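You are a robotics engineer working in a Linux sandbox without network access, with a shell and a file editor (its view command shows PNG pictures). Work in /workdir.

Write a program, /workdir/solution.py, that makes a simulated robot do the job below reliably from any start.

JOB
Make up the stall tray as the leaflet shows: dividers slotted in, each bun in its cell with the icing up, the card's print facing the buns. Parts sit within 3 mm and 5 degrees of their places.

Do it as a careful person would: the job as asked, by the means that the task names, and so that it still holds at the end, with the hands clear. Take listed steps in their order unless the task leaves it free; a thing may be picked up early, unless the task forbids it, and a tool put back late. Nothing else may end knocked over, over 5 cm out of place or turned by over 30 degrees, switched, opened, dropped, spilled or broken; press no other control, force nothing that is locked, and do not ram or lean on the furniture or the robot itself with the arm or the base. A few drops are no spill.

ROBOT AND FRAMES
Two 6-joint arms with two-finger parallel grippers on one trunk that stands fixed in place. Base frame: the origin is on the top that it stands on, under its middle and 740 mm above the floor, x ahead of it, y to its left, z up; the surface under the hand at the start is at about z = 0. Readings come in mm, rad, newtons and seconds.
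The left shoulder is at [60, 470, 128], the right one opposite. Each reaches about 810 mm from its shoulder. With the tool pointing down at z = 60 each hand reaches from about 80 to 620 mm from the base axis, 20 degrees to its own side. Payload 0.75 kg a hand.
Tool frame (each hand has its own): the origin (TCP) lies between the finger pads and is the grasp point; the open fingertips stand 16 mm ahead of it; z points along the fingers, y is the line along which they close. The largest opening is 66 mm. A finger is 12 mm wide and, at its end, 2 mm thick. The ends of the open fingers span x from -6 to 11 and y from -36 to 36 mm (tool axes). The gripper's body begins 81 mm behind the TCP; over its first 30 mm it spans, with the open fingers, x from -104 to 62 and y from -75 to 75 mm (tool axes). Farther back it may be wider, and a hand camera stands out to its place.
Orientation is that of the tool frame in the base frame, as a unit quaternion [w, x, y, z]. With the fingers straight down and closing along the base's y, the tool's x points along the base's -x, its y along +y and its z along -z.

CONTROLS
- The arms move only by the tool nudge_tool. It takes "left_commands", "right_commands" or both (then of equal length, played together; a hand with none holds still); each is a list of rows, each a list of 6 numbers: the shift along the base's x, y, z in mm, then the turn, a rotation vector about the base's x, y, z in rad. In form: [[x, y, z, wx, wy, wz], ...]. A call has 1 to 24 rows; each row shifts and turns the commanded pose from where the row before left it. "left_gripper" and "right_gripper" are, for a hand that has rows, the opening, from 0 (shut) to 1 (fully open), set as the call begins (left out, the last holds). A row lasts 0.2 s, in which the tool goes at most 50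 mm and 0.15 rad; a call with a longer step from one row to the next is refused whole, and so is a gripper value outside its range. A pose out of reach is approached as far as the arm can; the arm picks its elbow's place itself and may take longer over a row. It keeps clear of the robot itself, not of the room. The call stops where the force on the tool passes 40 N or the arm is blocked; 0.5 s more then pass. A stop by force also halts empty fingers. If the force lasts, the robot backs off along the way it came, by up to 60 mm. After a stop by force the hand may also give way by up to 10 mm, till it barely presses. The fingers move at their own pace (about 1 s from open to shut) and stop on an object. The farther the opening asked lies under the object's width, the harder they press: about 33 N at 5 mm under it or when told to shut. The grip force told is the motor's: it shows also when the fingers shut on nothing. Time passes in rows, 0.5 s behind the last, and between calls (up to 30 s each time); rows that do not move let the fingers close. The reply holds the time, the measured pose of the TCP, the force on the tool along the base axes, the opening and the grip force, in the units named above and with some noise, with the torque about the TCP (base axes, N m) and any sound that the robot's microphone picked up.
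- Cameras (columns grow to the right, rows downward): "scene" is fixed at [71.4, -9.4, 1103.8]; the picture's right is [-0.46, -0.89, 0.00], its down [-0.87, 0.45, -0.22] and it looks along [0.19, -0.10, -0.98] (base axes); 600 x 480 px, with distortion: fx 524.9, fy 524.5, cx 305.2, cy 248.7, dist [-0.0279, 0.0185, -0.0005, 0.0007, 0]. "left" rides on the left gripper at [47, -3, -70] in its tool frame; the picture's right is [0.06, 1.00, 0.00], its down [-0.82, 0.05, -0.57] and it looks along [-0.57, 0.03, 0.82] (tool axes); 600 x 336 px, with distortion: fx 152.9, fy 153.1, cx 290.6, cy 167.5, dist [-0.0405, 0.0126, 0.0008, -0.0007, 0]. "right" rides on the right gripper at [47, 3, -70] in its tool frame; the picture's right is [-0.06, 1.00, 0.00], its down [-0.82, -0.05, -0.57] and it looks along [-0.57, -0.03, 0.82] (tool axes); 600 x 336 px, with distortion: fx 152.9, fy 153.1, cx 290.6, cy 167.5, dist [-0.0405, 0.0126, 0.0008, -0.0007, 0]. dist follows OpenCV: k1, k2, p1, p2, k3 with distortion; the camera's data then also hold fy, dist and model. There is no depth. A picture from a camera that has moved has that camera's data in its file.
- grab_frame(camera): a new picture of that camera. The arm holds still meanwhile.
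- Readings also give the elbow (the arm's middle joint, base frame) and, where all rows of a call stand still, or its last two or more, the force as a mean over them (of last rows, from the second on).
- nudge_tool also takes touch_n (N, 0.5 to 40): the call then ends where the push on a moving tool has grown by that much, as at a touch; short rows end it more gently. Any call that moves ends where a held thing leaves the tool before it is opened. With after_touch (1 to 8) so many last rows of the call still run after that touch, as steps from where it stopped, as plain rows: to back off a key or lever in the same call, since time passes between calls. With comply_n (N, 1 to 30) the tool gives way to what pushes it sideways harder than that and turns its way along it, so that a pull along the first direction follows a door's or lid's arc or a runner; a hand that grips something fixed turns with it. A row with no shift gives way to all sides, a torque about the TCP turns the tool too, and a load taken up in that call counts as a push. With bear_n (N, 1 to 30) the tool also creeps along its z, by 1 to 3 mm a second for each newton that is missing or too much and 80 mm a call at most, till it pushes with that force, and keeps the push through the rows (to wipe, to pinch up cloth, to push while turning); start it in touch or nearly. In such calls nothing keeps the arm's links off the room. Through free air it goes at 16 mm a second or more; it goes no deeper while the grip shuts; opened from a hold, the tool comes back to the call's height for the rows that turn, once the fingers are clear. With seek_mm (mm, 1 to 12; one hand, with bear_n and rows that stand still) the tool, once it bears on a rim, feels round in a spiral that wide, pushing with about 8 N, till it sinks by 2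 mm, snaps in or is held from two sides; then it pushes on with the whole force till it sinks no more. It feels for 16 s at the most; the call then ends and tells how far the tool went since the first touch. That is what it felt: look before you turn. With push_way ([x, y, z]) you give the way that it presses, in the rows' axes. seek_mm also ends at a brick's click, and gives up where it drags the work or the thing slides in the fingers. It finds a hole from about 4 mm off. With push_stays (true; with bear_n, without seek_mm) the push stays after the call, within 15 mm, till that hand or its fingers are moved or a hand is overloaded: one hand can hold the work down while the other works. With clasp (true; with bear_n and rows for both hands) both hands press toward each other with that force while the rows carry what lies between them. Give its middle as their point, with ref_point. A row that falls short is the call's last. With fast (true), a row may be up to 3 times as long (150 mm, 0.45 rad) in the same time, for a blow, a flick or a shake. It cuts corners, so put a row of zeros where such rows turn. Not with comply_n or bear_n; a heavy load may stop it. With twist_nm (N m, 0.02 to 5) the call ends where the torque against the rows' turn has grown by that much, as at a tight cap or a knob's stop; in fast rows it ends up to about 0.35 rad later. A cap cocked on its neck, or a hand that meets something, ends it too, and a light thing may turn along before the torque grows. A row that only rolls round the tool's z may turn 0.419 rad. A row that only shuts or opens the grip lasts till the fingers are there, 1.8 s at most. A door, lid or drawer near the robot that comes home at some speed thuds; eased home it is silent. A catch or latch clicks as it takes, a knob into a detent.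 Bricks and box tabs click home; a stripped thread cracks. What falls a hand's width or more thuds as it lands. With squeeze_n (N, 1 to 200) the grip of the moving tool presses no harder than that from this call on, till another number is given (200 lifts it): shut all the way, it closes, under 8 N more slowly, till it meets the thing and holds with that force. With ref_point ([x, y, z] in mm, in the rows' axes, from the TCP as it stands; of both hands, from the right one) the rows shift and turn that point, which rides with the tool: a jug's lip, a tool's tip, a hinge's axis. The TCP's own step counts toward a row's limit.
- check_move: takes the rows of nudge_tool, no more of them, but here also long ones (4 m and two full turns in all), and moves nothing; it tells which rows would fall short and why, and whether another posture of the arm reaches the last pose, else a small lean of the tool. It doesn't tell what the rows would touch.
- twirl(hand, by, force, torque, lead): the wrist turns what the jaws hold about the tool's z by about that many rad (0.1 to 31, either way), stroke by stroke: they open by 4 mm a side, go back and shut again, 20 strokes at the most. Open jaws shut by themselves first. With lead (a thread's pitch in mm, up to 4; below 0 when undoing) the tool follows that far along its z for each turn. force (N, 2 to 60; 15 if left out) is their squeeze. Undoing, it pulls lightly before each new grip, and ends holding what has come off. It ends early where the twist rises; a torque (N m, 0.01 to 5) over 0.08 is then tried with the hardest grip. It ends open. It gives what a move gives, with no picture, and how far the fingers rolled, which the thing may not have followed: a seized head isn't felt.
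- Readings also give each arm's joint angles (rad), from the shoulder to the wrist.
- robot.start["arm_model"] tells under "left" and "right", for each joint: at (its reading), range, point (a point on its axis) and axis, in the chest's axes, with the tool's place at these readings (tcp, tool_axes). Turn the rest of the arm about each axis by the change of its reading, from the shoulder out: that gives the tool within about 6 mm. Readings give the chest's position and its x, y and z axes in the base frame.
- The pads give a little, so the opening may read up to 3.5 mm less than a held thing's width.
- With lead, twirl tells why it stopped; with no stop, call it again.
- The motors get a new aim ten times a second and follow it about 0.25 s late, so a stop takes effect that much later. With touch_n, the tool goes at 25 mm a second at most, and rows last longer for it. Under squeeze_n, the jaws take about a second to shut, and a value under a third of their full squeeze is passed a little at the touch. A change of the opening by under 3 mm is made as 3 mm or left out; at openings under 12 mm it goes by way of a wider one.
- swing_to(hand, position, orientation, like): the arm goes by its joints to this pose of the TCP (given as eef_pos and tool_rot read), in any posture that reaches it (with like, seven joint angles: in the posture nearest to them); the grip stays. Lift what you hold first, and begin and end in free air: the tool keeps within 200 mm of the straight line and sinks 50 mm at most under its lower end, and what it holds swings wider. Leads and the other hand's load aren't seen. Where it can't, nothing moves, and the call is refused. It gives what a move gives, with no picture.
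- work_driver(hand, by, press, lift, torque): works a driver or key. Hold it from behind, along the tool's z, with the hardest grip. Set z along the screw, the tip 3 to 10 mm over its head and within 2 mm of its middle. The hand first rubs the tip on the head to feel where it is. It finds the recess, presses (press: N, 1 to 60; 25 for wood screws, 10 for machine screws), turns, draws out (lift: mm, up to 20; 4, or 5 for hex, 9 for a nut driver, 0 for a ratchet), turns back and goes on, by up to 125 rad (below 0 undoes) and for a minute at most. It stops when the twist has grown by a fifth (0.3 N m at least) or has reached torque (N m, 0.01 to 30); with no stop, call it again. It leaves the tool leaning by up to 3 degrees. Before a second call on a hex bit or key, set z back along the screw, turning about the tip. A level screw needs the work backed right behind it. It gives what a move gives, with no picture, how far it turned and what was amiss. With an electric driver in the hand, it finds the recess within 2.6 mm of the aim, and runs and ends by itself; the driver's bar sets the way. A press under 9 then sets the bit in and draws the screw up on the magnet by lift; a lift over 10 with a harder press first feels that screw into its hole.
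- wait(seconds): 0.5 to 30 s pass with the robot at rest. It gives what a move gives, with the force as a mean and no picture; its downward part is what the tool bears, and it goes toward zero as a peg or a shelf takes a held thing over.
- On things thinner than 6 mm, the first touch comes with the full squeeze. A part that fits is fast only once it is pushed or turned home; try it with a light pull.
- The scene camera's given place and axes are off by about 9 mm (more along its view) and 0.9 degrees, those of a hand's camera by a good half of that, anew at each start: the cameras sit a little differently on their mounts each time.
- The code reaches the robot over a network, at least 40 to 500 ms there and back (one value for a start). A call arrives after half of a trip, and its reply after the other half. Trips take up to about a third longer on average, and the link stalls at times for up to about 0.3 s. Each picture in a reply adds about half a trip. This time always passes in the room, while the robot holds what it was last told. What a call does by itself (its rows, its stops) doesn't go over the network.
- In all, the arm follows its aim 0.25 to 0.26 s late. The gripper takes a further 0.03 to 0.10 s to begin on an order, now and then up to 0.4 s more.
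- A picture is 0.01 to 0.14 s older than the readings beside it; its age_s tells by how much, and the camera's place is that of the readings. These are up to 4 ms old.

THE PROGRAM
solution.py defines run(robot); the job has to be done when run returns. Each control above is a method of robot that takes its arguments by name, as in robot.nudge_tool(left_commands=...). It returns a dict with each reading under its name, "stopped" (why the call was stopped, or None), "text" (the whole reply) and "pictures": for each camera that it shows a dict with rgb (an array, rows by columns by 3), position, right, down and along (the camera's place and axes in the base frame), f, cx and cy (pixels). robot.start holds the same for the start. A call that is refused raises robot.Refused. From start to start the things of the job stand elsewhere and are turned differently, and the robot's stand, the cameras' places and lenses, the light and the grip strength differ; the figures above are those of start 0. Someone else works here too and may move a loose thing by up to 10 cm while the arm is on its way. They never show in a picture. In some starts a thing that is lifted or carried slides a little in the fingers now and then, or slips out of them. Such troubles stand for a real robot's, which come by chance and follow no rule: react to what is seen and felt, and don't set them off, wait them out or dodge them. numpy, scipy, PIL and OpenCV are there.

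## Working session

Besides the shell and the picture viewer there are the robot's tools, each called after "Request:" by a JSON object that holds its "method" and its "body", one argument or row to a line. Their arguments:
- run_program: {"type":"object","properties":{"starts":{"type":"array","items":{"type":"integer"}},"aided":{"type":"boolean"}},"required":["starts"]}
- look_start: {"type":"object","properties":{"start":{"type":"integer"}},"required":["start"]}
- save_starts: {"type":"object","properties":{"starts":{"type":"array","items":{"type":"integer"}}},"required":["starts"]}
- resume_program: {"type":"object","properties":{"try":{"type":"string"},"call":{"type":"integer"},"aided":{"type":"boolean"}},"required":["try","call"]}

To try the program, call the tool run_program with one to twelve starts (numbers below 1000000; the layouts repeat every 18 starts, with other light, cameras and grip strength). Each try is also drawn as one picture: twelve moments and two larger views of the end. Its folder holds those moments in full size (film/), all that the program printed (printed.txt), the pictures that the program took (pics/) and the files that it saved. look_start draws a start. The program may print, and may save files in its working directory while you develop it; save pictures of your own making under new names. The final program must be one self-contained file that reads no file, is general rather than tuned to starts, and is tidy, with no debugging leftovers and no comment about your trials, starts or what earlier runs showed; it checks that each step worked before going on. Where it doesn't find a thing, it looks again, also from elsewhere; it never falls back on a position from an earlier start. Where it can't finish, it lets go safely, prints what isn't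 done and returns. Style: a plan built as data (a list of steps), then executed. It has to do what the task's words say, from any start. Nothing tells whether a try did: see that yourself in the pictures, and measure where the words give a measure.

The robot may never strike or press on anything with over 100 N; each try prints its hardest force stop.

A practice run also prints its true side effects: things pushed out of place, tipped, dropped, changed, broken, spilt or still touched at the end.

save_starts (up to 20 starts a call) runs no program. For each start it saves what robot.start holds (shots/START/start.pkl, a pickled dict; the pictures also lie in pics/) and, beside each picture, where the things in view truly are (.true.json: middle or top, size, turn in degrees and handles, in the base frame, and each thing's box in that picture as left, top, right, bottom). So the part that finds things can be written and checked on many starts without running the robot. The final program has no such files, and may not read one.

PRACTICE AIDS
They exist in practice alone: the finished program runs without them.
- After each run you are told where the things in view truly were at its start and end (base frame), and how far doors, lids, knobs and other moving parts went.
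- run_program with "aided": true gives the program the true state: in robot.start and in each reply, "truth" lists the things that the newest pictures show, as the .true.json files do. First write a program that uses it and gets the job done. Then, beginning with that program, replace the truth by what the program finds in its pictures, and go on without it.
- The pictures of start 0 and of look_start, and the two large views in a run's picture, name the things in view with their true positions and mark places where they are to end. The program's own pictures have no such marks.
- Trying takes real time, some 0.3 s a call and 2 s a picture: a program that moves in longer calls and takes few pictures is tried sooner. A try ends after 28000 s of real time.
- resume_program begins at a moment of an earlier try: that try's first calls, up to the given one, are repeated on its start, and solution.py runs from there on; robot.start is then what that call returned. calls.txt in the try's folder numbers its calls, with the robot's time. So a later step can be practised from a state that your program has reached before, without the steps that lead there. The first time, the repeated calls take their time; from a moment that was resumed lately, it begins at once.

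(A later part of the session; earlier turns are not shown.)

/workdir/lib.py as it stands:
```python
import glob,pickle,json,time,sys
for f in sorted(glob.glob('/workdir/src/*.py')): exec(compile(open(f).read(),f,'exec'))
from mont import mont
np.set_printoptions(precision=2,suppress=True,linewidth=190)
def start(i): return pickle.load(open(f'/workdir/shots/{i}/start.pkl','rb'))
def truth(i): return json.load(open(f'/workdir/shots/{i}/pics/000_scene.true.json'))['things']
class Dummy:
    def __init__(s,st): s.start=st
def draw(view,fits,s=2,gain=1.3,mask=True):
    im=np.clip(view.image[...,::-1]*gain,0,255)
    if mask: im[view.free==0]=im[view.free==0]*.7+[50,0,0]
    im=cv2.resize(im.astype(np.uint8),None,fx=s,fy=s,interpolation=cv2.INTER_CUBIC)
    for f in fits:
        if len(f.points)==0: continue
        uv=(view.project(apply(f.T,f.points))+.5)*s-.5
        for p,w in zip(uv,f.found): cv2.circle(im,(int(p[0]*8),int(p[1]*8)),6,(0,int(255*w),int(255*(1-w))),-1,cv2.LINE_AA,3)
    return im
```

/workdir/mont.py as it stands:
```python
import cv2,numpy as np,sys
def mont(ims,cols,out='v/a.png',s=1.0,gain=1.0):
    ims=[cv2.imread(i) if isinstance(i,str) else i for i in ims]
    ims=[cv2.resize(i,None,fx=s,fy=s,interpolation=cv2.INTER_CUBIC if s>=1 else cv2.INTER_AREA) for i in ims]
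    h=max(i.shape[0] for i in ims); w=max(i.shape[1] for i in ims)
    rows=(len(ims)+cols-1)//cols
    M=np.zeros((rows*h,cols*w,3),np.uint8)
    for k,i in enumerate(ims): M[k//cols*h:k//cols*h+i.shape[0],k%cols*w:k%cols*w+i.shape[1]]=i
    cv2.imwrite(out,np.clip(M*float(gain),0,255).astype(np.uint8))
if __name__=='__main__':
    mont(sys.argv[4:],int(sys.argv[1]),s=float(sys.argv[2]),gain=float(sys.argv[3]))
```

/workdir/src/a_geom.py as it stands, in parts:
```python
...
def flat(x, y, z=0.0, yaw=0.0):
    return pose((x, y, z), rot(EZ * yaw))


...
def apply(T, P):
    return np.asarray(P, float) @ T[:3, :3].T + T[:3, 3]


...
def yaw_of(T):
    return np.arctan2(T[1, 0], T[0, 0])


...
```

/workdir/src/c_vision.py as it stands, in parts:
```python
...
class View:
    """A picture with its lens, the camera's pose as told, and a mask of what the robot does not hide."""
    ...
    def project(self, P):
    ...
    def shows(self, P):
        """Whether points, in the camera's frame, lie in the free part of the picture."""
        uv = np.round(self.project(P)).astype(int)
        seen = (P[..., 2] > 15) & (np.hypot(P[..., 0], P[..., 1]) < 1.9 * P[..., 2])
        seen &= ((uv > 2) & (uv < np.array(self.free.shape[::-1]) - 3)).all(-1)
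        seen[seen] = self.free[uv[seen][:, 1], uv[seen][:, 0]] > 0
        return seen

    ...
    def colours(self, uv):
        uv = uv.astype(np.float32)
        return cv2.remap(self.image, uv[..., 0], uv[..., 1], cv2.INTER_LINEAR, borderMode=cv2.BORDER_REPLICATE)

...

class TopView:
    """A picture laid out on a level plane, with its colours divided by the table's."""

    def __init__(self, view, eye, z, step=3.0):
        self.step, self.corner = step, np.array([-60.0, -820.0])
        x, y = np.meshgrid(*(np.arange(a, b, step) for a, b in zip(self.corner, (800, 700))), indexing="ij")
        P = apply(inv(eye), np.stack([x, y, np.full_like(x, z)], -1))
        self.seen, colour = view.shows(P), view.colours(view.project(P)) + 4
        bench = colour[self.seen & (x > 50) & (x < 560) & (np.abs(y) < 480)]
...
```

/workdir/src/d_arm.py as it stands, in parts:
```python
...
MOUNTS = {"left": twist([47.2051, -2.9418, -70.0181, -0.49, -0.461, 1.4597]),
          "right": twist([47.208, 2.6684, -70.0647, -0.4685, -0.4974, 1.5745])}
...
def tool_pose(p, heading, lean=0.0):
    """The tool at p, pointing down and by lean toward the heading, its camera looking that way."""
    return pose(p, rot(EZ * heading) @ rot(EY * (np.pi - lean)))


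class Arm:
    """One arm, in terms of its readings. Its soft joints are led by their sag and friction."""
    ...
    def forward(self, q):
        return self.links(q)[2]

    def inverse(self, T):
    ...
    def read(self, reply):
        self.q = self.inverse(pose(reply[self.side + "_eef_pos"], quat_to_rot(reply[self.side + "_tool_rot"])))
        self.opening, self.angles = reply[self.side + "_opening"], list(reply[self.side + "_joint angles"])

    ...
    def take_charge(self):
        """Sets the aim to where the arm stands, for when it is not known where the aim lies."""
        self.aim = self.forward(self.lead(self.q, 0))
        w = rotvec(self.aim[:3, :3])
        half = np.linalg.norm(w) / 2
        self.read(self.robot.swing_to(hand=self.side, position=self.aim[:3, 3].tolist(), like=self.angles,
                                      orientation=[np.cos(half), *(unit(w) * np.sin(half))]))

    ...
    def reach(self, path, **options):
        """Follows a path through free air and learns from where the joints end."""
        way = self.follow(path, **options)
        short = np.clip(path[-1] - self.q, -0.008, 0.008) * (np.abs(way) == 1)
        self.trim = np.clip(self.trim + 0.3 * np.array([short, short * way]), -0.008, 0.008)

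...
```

View /workdir/v/a.png

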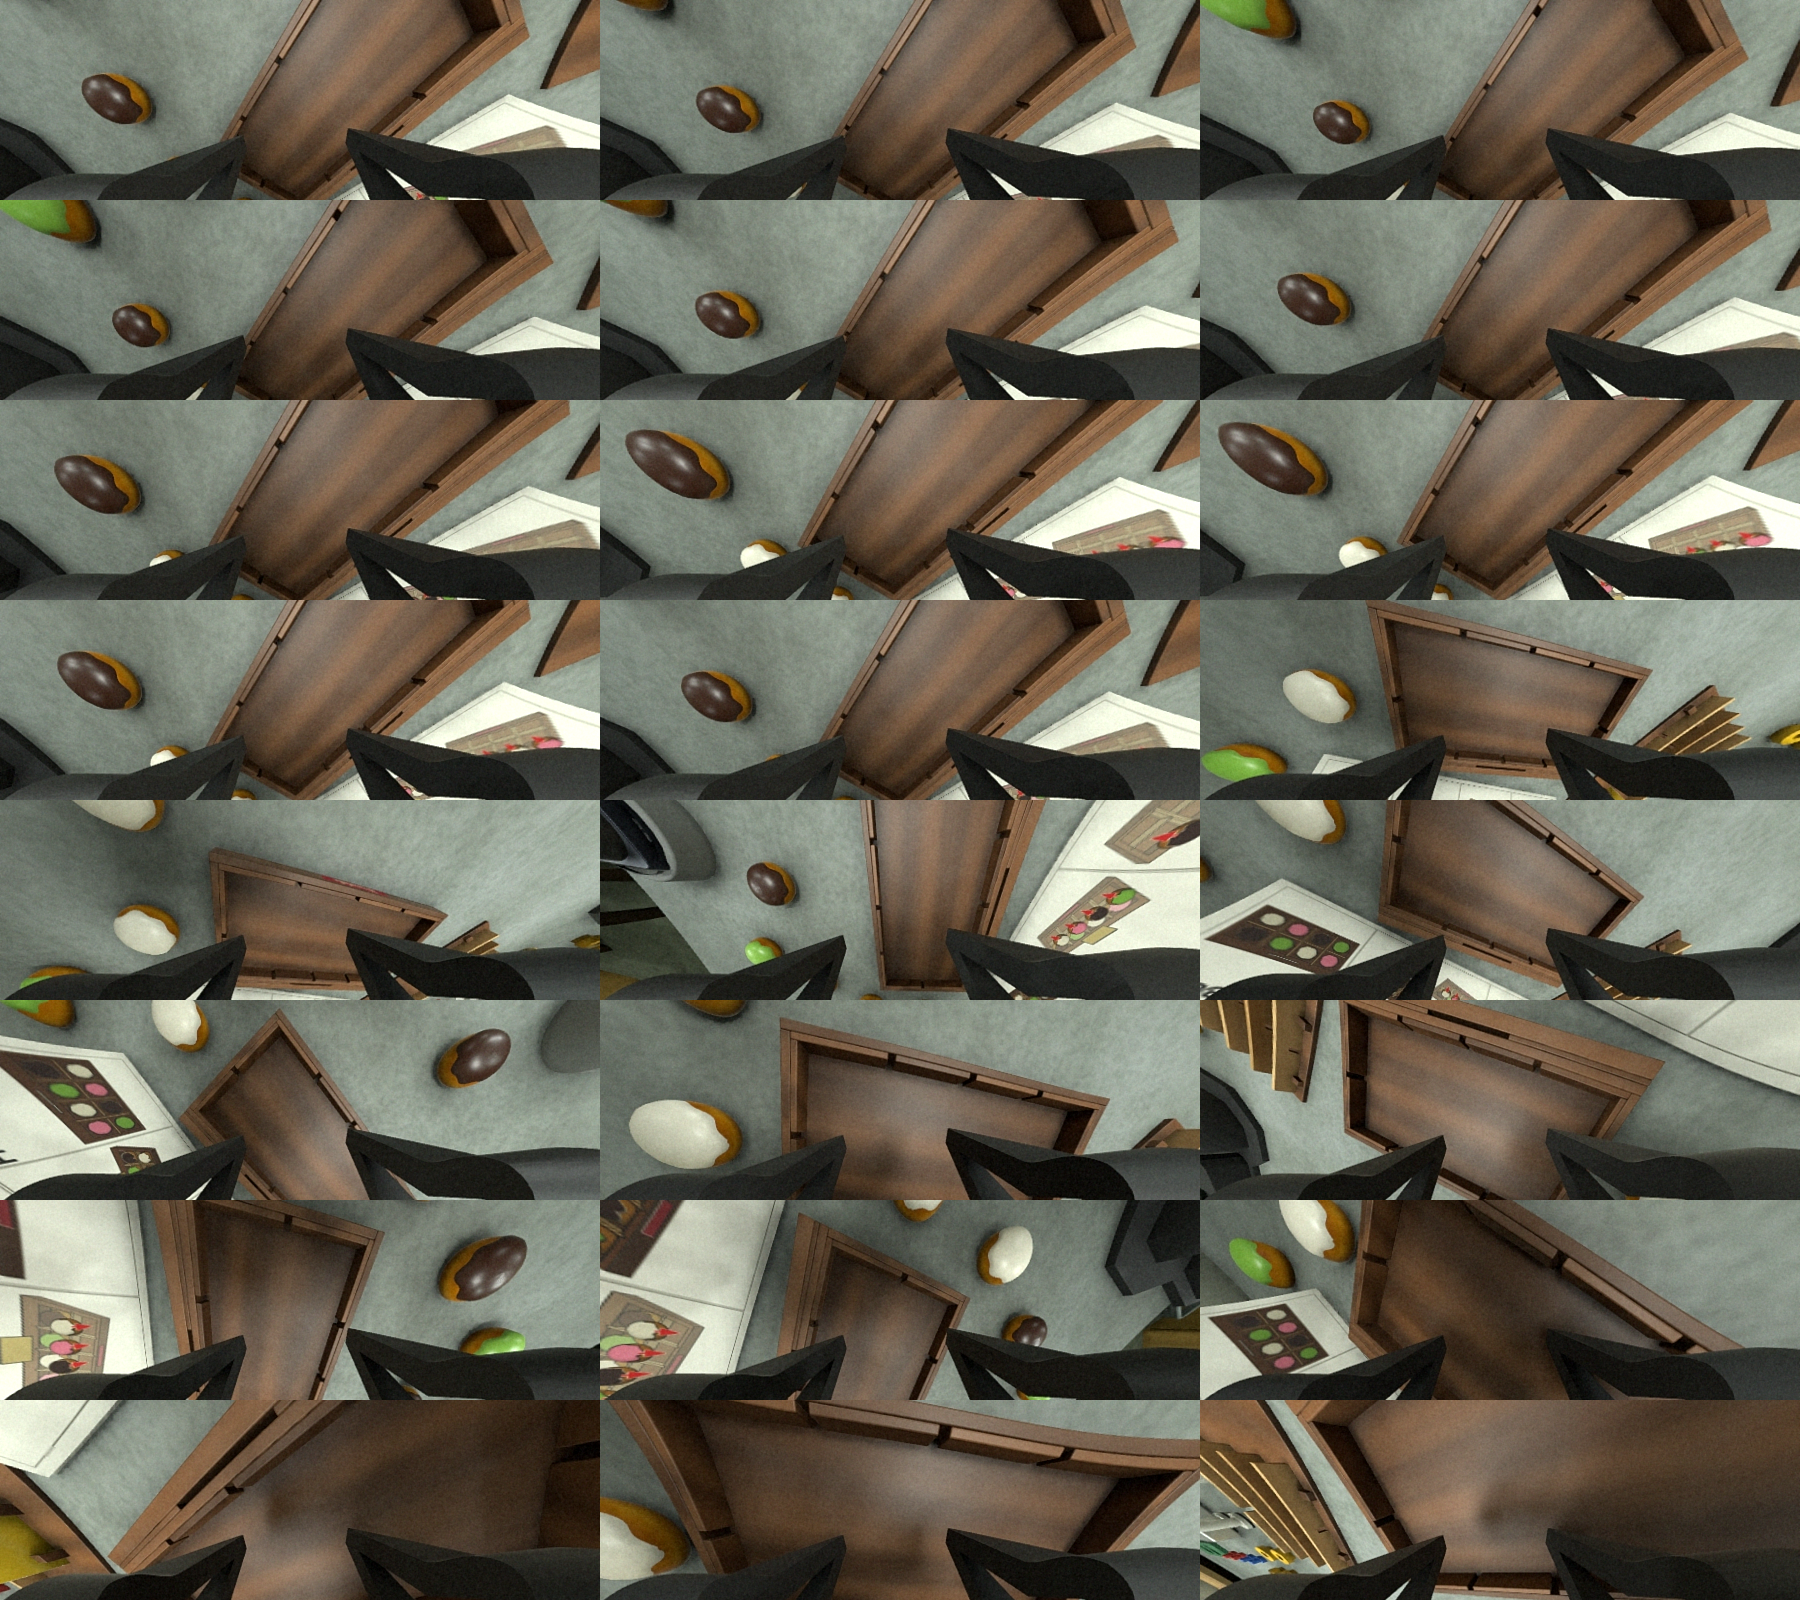

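```bash
cd /workdir && python3 - <<'E'
s=open('src/c_vision.py').read()
i=s.index('class TopView:')
s=s[:i]+'''def ramp(value, low, high):
    return np.clip((value - low) / (high - low), 0, 1)


class TopView:
    """A picture laid out on a level plane; shade is the log of its colours over the bare table's there."""

    STEP, CORNER = 3.0, np.array([-60.0, -820.0])

    def __init__(self, view, eye, z):
        self.xy = np.stack(np.meshgrid(*(np.arange(a, b, self.STEP) for a, b in zip(self.CORNER, (820, 900))),
                                       indexing="ij"), -1)
        x, y = self.xy.transpose(2, 0, 1)
        P = apply(inv(eye), np.stack([x, y, np.full_like(x, z)], -1))
        self.seen, colour = view.shows(P), np.log(view.colours(view.project(P)) + 4)
        bench = self.seen & (x > 0) & (x < 480) & (np.abs(y) < 620) & (np.ptp(colour, axis=-1) < 0.3)
        bench &= colour.min(-1) > 3.6
        x, y = np.clip(x, 0, 520) / 300 - 1, np.clip(y, -620, 620) / 500
        terms = np.stack([x ** 0, x, y, x * x, x * y, y * y], -1)
        A, b = np.vstack([terms[bench], np.eye(6)[:1]])[::-7], np.vstack([colour[bench], np.log(TABLE_COLOUR)])[::-7]
        left = b - np.median(b, axis=0)
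        for scale in (0.3, 0.15, 0.1, 0.06):
            weighted = A.T / (1 + (left ** 2).sum(1) / (3 * scale ** 2)) ** 2
            table = np.linalg.solve(weighted @ A + np.diag([0, 3, 3, 6, 6, 6]), weighted @ b)
            left = b - A @ table
        self.shade = colour - terms @ table

    def peaks(self, marks, kernel, size, yaws, least, apart, most):
        """The poses at which a kernel, a function of x and y that reaches as far as size, meets the marks best."""
        n = int(size / self.STEP) + 1
        offsets = np.stack(np.meshgrid(*[np.arange(-n, n + 1) * self.STEP] * 2, indexing="ij"), -1)
        evidence, maps = np.where(self.seen, marks - 0.4, 0).astype(np.float32), []
        for yaw in yaws:
            weights = kernel(*(offsets @ rot(EZ * yaw)[:2, :2]).transpose(2, 0, 1)).astype(np.float32)
            best = np.maximum(0.6 * weights, -0.4 * weights).sum()
            maps.append(cv2.filter2D(evidence, -1, weights / best, borderType=cv2.BORDER_CONSTANT))
        merit, turn, poses = np.max(maps, 0), np.argmax(maps, 0), []
        while len(poses) < most and merit.max() > least:
            i, j = np.unravel_index(merit.argmax(), merit.shape)
            poses.append(flat(*self.xy[i, j], 0, yaws[turn[i, j]]))
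            cv2.circle(merit, (int(j), int(i)), int(apart / self.STEP), -1.0, -1)
        return poses

    def wood(self):
        r, g, b = self.shade.transpose(2, 0, 1)
        return ramp(r - g, 0.08, 0.23) * ramp(r - b, 0.12, 0.32) * (r < 0.7)

    def fixtures(self):
        """Poses of wooden rectangles of about the size of the tray and the stand."""
        def kernel(x, y):
            out = np.maximum(np.abs(x) - 152, np.abs(y) - 85)
            return np.select([out < -15, out < 0, out < 15], [0.5, 2.0, -2.0], 0)
        return self.peaks(self.wood(), kernel, 195, np.arange(0, 180, 3) * DEG, 0.15, 100, 3)

    def leaflets(self):
        """Poses of the feet of the white boards, with x pointing behind them."""
        def kernel(x, y):
            behind = np.select([np.abs(y) < 210, np.abs(y) < 240], [1.0, -1.0], 0) * ((x > 0) & (x < 45))
            return behind - 2.0 * ((x > -20) & (x <= 0) & (np.abs(y) < 210))
        white = cv2.morphologyEx(ramp(self.shade[..., :2].min(-1), 0.08, 0.25), cv2.MORPH_CLOSE, np.ones((9, 9)))
        return self.peaks(white, kernel, 250, np.arange(-40, 41, 2) * DEG, 0.3, 380, 2)

    def bare(self):
        return (np.ptp(self.shade, axis=-1) < 0.14) & (self.shade.max(-1) < 0.22) & (self.shade.min(-1) > -0.6)
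'''
open('src/c_vision.py','w').write(s)
E
cat > t13.py <<'E'
from lib import *
ims=[]
for i in range(18):
    s=start(i); v=View('scene',s['pictures']['scene']); t=time.time()
    th={t['name']:t for t in truth(i)}
    tv=TopView(v,v.told,0); L=tv.leaflets(); l=th.get('leaflet')
    im=(np.clip(np.exp(tv.shade[...,::-1])*110,0,255)*tv.seen[...,None]).astype(np.uint8).copy()
    im[tv.bare()&tv.seen]=im[tv.bare()&tv.seen]*[1,.8,.8]
    for T in L:
        p=((apply(T,[[0,-210,0],[0,210,0]])[:,:2]-tv.CORNER)/3).astype(int)[:,::-1]; cv2.line(im,tuple(map(int,p[0])),tuple(map(int,p[1])),(0,0,255),1)
    ims.append(im[::-1,::-1])
    print(i,l and (apply(flat(*l['centre'][:2],0,(l['yaw']+90)*DEG),[-96,0,0])[:2],l['yaw']+90),[(T[:2,3],round(yaw_of(T)/DEG)) for T in L],len(TopView(v,v.told,18).fixtures()),'%.2f'%(time.time()-t))
mont(ims,3,s=1)
E
python3 t13.py
```

```text
0 (array([543., -80.]), 0.0) [(array([ 528., -112.]), 0), (array([ 723., -604.]), -28)] 3 0.82
1 (array([542.01, -33.68]), 1.0) [(array([552.,   8.]), 2), (array([474., 413.]), 40)] 3 0.70
2 (array([466.01, -46.68]), 1.0) [(array([579., -37.]), 28), (array([552., 725.]), 10)] 3 0.70
3 (array([540.01,  31.32]), 1.0) [(array([555.,  89.]), 0), (array([285., 635.]), 22)] 3 0.78
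4 (array([524.23,  14.3 ]), 4.0) [(array([552., -46.]), 4), (array([282., 572.]), 26)] 3 0.71
5 (array([530.01, -38.32]), -1.0) [(array([513., -40.]), -2), (array([819., 389.]), 0)] 3 0.75
6 None [(array([ 567., -166.]), -2), (array([621., 485.]), -24)] 3 0.79
7 (array([535.06,  45.65]), 2.0) [(array([546.,  26.]), 0), (array([468., 416.]), 40)] 3 0.73
8 (array([493., -30.]), 0.0) [(array([654., 248.]), -40), (array([ 819., -307.]), 0)] 3 0.72
9 None [(array([492., -70.]), -2), (array([633., 743.]), -30)] 3 0.75
10 None [(array([ 522., -238.]), -2), (array([576., 620.]), -28)] 3 0.72
11 (array([552.01,  35.68]), -1.0) [(array([543.,  59.]), 0), (array([264., 662.]), 34)] 3 0.69
12 (array([543.,  20.]), 0.0) [(array([513.,   5.]), 0), (array([507., 737.]), 0)] 3 0.73
13 (array([548.01,  60.68]), -1.0) [(array([531.,  98.]), 0), (array([309., 644.]), 36)] 3 0.68
14 (array([549.01, -34.32]), -1.0) [(array([528., -25.]), -2), (array([819., 440.]), 0)] 3 0.68
15 (array([546.06,  -0.65]), -2.0) [(array([-45., 191.]), 0), (array([306., 578.]), 20)] 3 0.72
16 (array([543.,  20.]), 0.0) [(array([561., -58.]), 0), (array([615., 416.]), 6)] 3 0.68
17 (array([533.06, -62.35]), 2.0) [(array([543.,  47.]), 8), (array([ 504., -433.]), 40)] 3 0.70
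```

View /workdir/v/a.png

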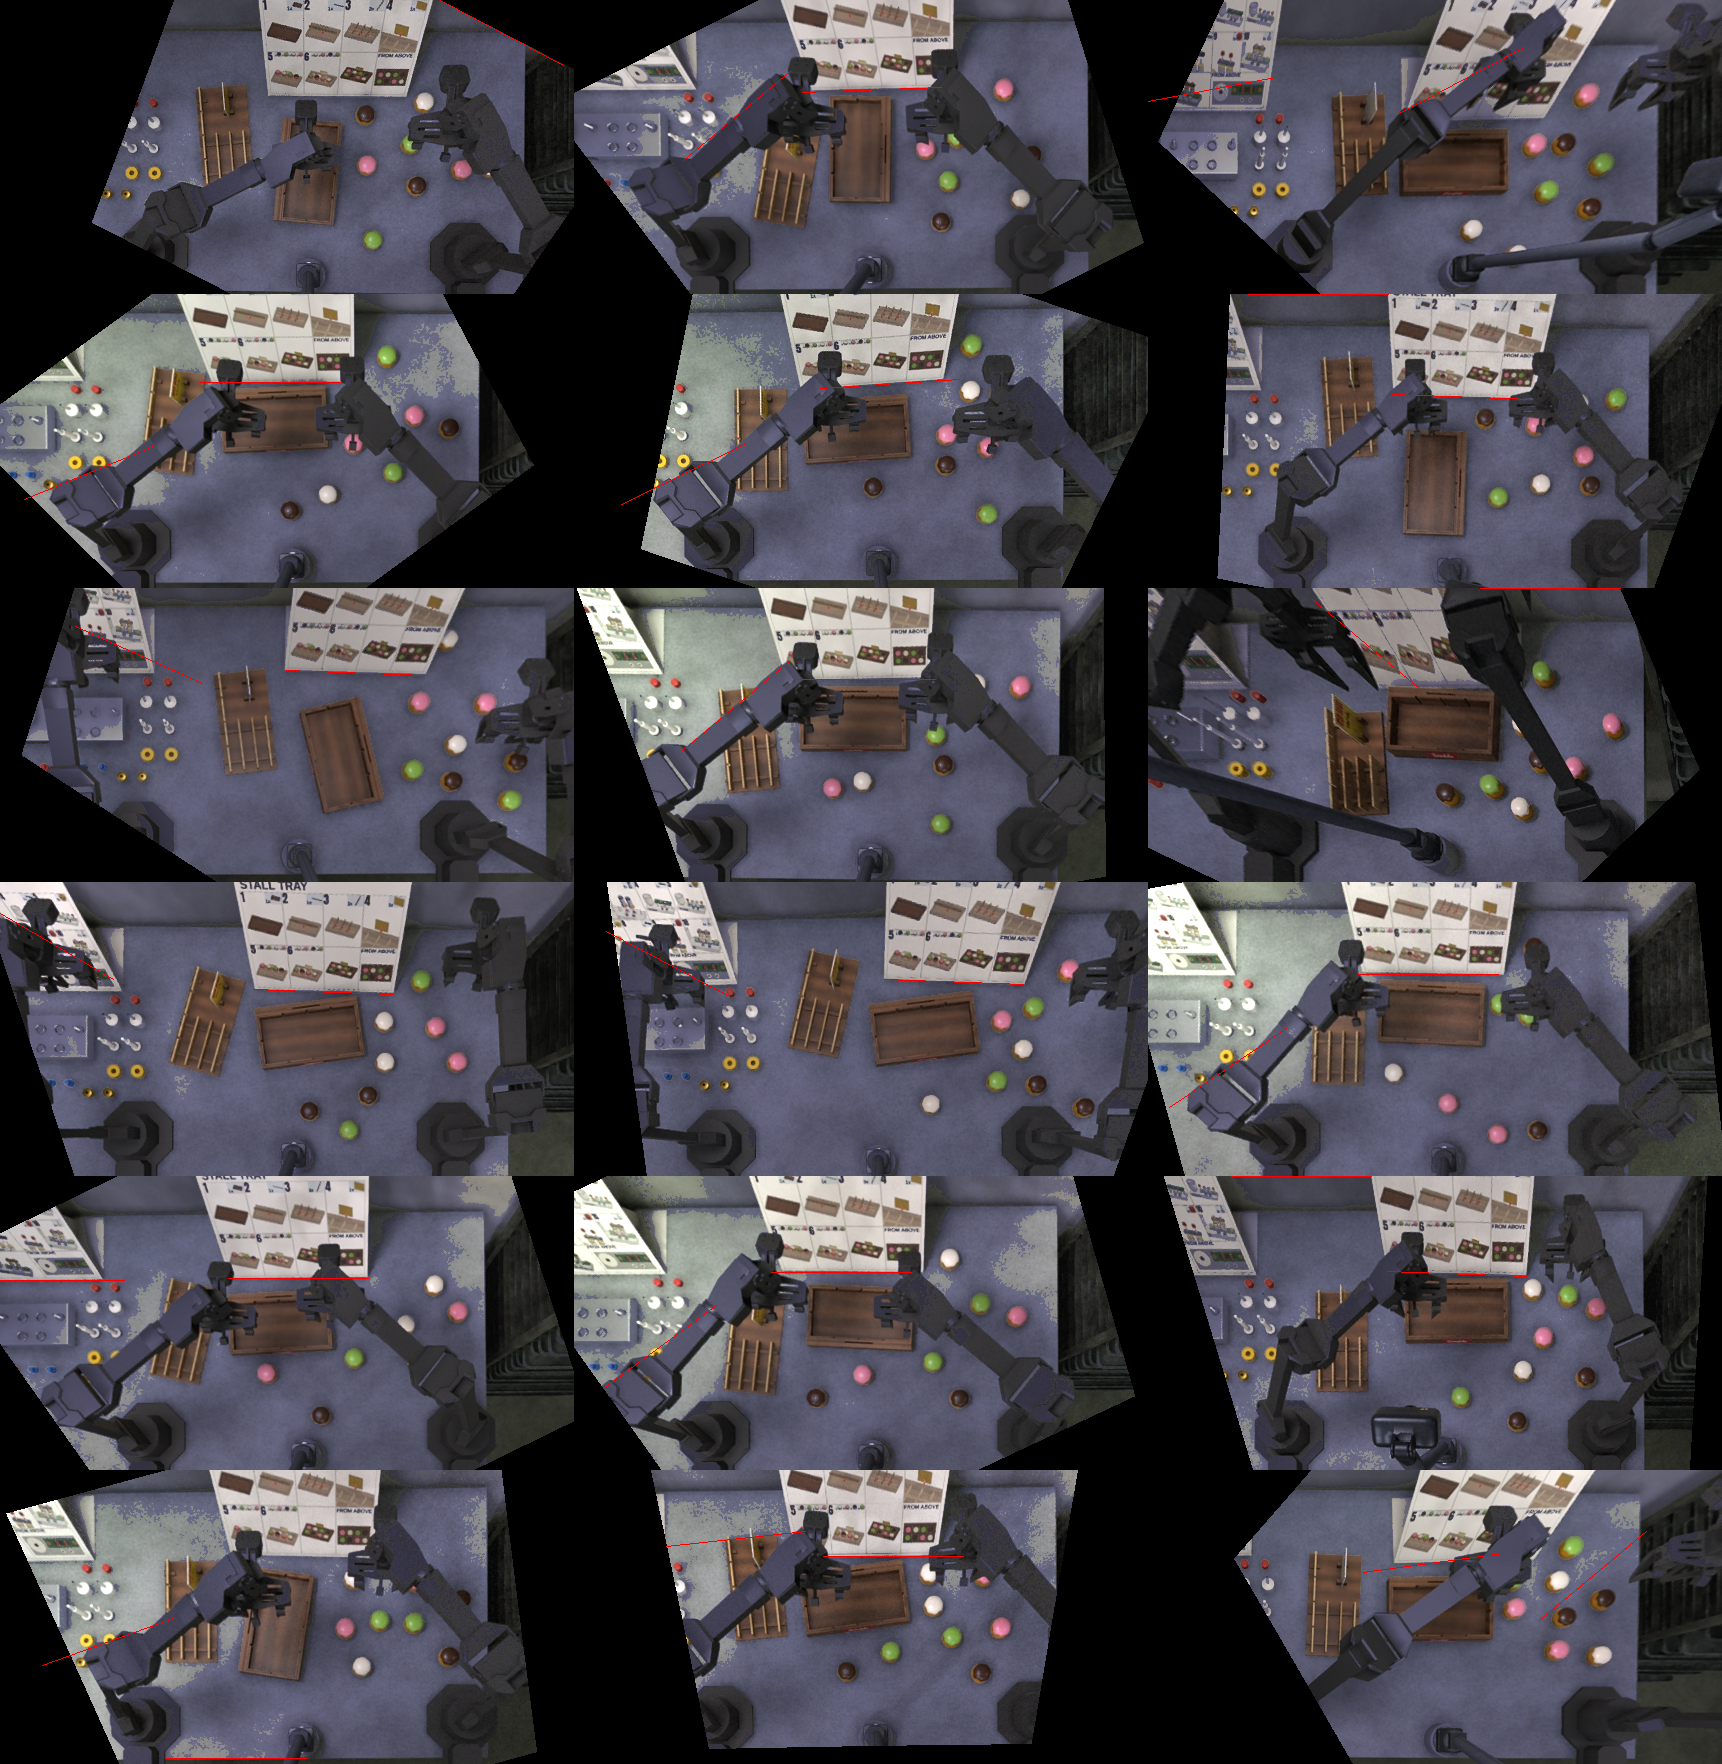

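```bash
cd /workdir && cat > build.sh <<'E'
#!/bin/bash
# ./build.sh            -> final solution.py
# ./build.sh dev FILE.. -> solution.py with dev logging and FILEs appended
cd /workdir
cat src/*.py > solution.py
if [ "$1" = dev ]; then shift; cat "$@" devlog.py >> solution.py; fi
python3 -m py_compile solution.py && wc -l solution.py
E
chmod +x build.sh
cat > devlog.py <<'E'


# ======== dev logging
import pickle as _pickle, time as _time, traceback as _tb
np.set_printoptions(precision=2, suppress=True, linewidth=190)
class _Rec:
    def __init__(s, robot):
        s.r = robot; s.start = robot.start; s.Refused = robot.Refused; s.log = []; s.n = 0; s.t = 0; s.last = robot.start
        s.f = open('log.pkl', 'wb'); s.put('start', {}, robot.start)
    def put(s, m, k, r):
        r = dict(r); r['pictures'] = {c: dict(p, rgb=cv2.imencode('.png', p['rgb'])[1].tobytes()) for c, p in r.get('pictures', {}).items()}
        _pickle.dump((m, k, r), s.f); s.f.flush()
    def __getattr__(s, m):
        def call(**k):
            r = getattr(s.r, m)(**k); s.n += 1; s.t = r.get('time', s.t); s.put(m, k, r)
            if 'time' in r: s.last = r
            if 'truth' in r: s.truth = r['truth']
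            if r.get('stopped') or 'sound' in r.get('text', '') or 'heard' in r.get('text', ''):
                print('  !! call', s.n, r.get('stopped'), [l for l in r['text'].split('\n') if not l.startswith(('left_', 'right_', 'chest', 'time'))])
            return r
        return call
_run = run
REC = None
def run(robot):
    global REC
    REC = _Rec(robot); t = _time.time()
    try: _run(REC)
    finally: print('calls', REC.n, 'robot time', REC.t, 'real', round(_time.time() - t), 'cpu', round(_time.process_time()))
E
cat >> lib.py <<'E'
def load(run):
    d=sorted(glob.glob(f'/workdir/runs/{run}'))[-1]; f=open(d+'/log.pkl','rb'); L=[]
    while True:
        try: m,k,r=pickle.load(f)
        except (EOFError,pickle.UnpicklingError): return L
        for p in r['pictures'].values(): p['rgb']=cv2.imdecode(np.frombuffer(p['rgb'],np.uint8),1)
        L.append((m,k,r))
E
cat >> src/d_arm.py <<'E'


def paced(arm, corners, speed):
    """Joint rows along straight joint moves between the corners, eased in and out; speed in mm a row."""
    fine = np.vstack([corners[:1], *(np.linspace(a, b, 7)[1:] for a, b in zip(corners[:-1], corners[1:]))])
    poses = [arm.forward(q) for q in fine]
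    steps = np.array([gap(b, a) for a, b in zip(poses[:-1], poses[1:])])
    rows = np.r_[0, np.cumsum(np.maximum(np.linalg.norm(steps[:, :3], axis=1),
                                         300 * np.linalg.norm(steps[:, 3:], axis=1)) / speed + 1e-6)]
    pace = np.r_[0.4, 0.8, np.ones(max(int(np.ceil(rows[-1] - 2.3)), 0)), 0.7, 0.3, 0.1]
    when = np.cumsum(pace) / pace.sum() * rows[-1]
    return np.array([np.interp(when, rows, joint) for joint in fine.T]).T
E
cat > dev_survey.py <<'E'

def run(robot):
    arms={s:Arm(robot,s) for s in MOUNTS}
    for a in arms.values(): a.take_charge()
    def go(a,*Ts):
        qs=np.array([a.q]+[a.inverse(T) for T in Ts]); a.reach(paced(a,qs,38)); print(a.side,gap(a.forward(a.q),Ts[-1])*[1,1,1,57,57,57],a.trim*1000)
    for a in arms.values():
        q=a.inverse(tool_pose(a.shoulder*[1,1,0]+[200,0,300],0)); q2=q.copy(); q2[0]=a.q[0]
        go(a,a.forward(q2),a.forward(q))
    robot.grab_frame(camera='scene')
    for s in arms: robot.grab_frame(camera=s)
    a=arms['right']; go(a,tool_pose([230,-250,220],.9)); robot.grab_frame(camera='right'); robot.grab_frame(camera='scene')
    a=arms['left']; go(a,tool_pose([230,250,220],-.9)); robot.grab_frame(camera='left')
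E
./build.sh dev dev_survey.py
```

```text
684 solution.py
```

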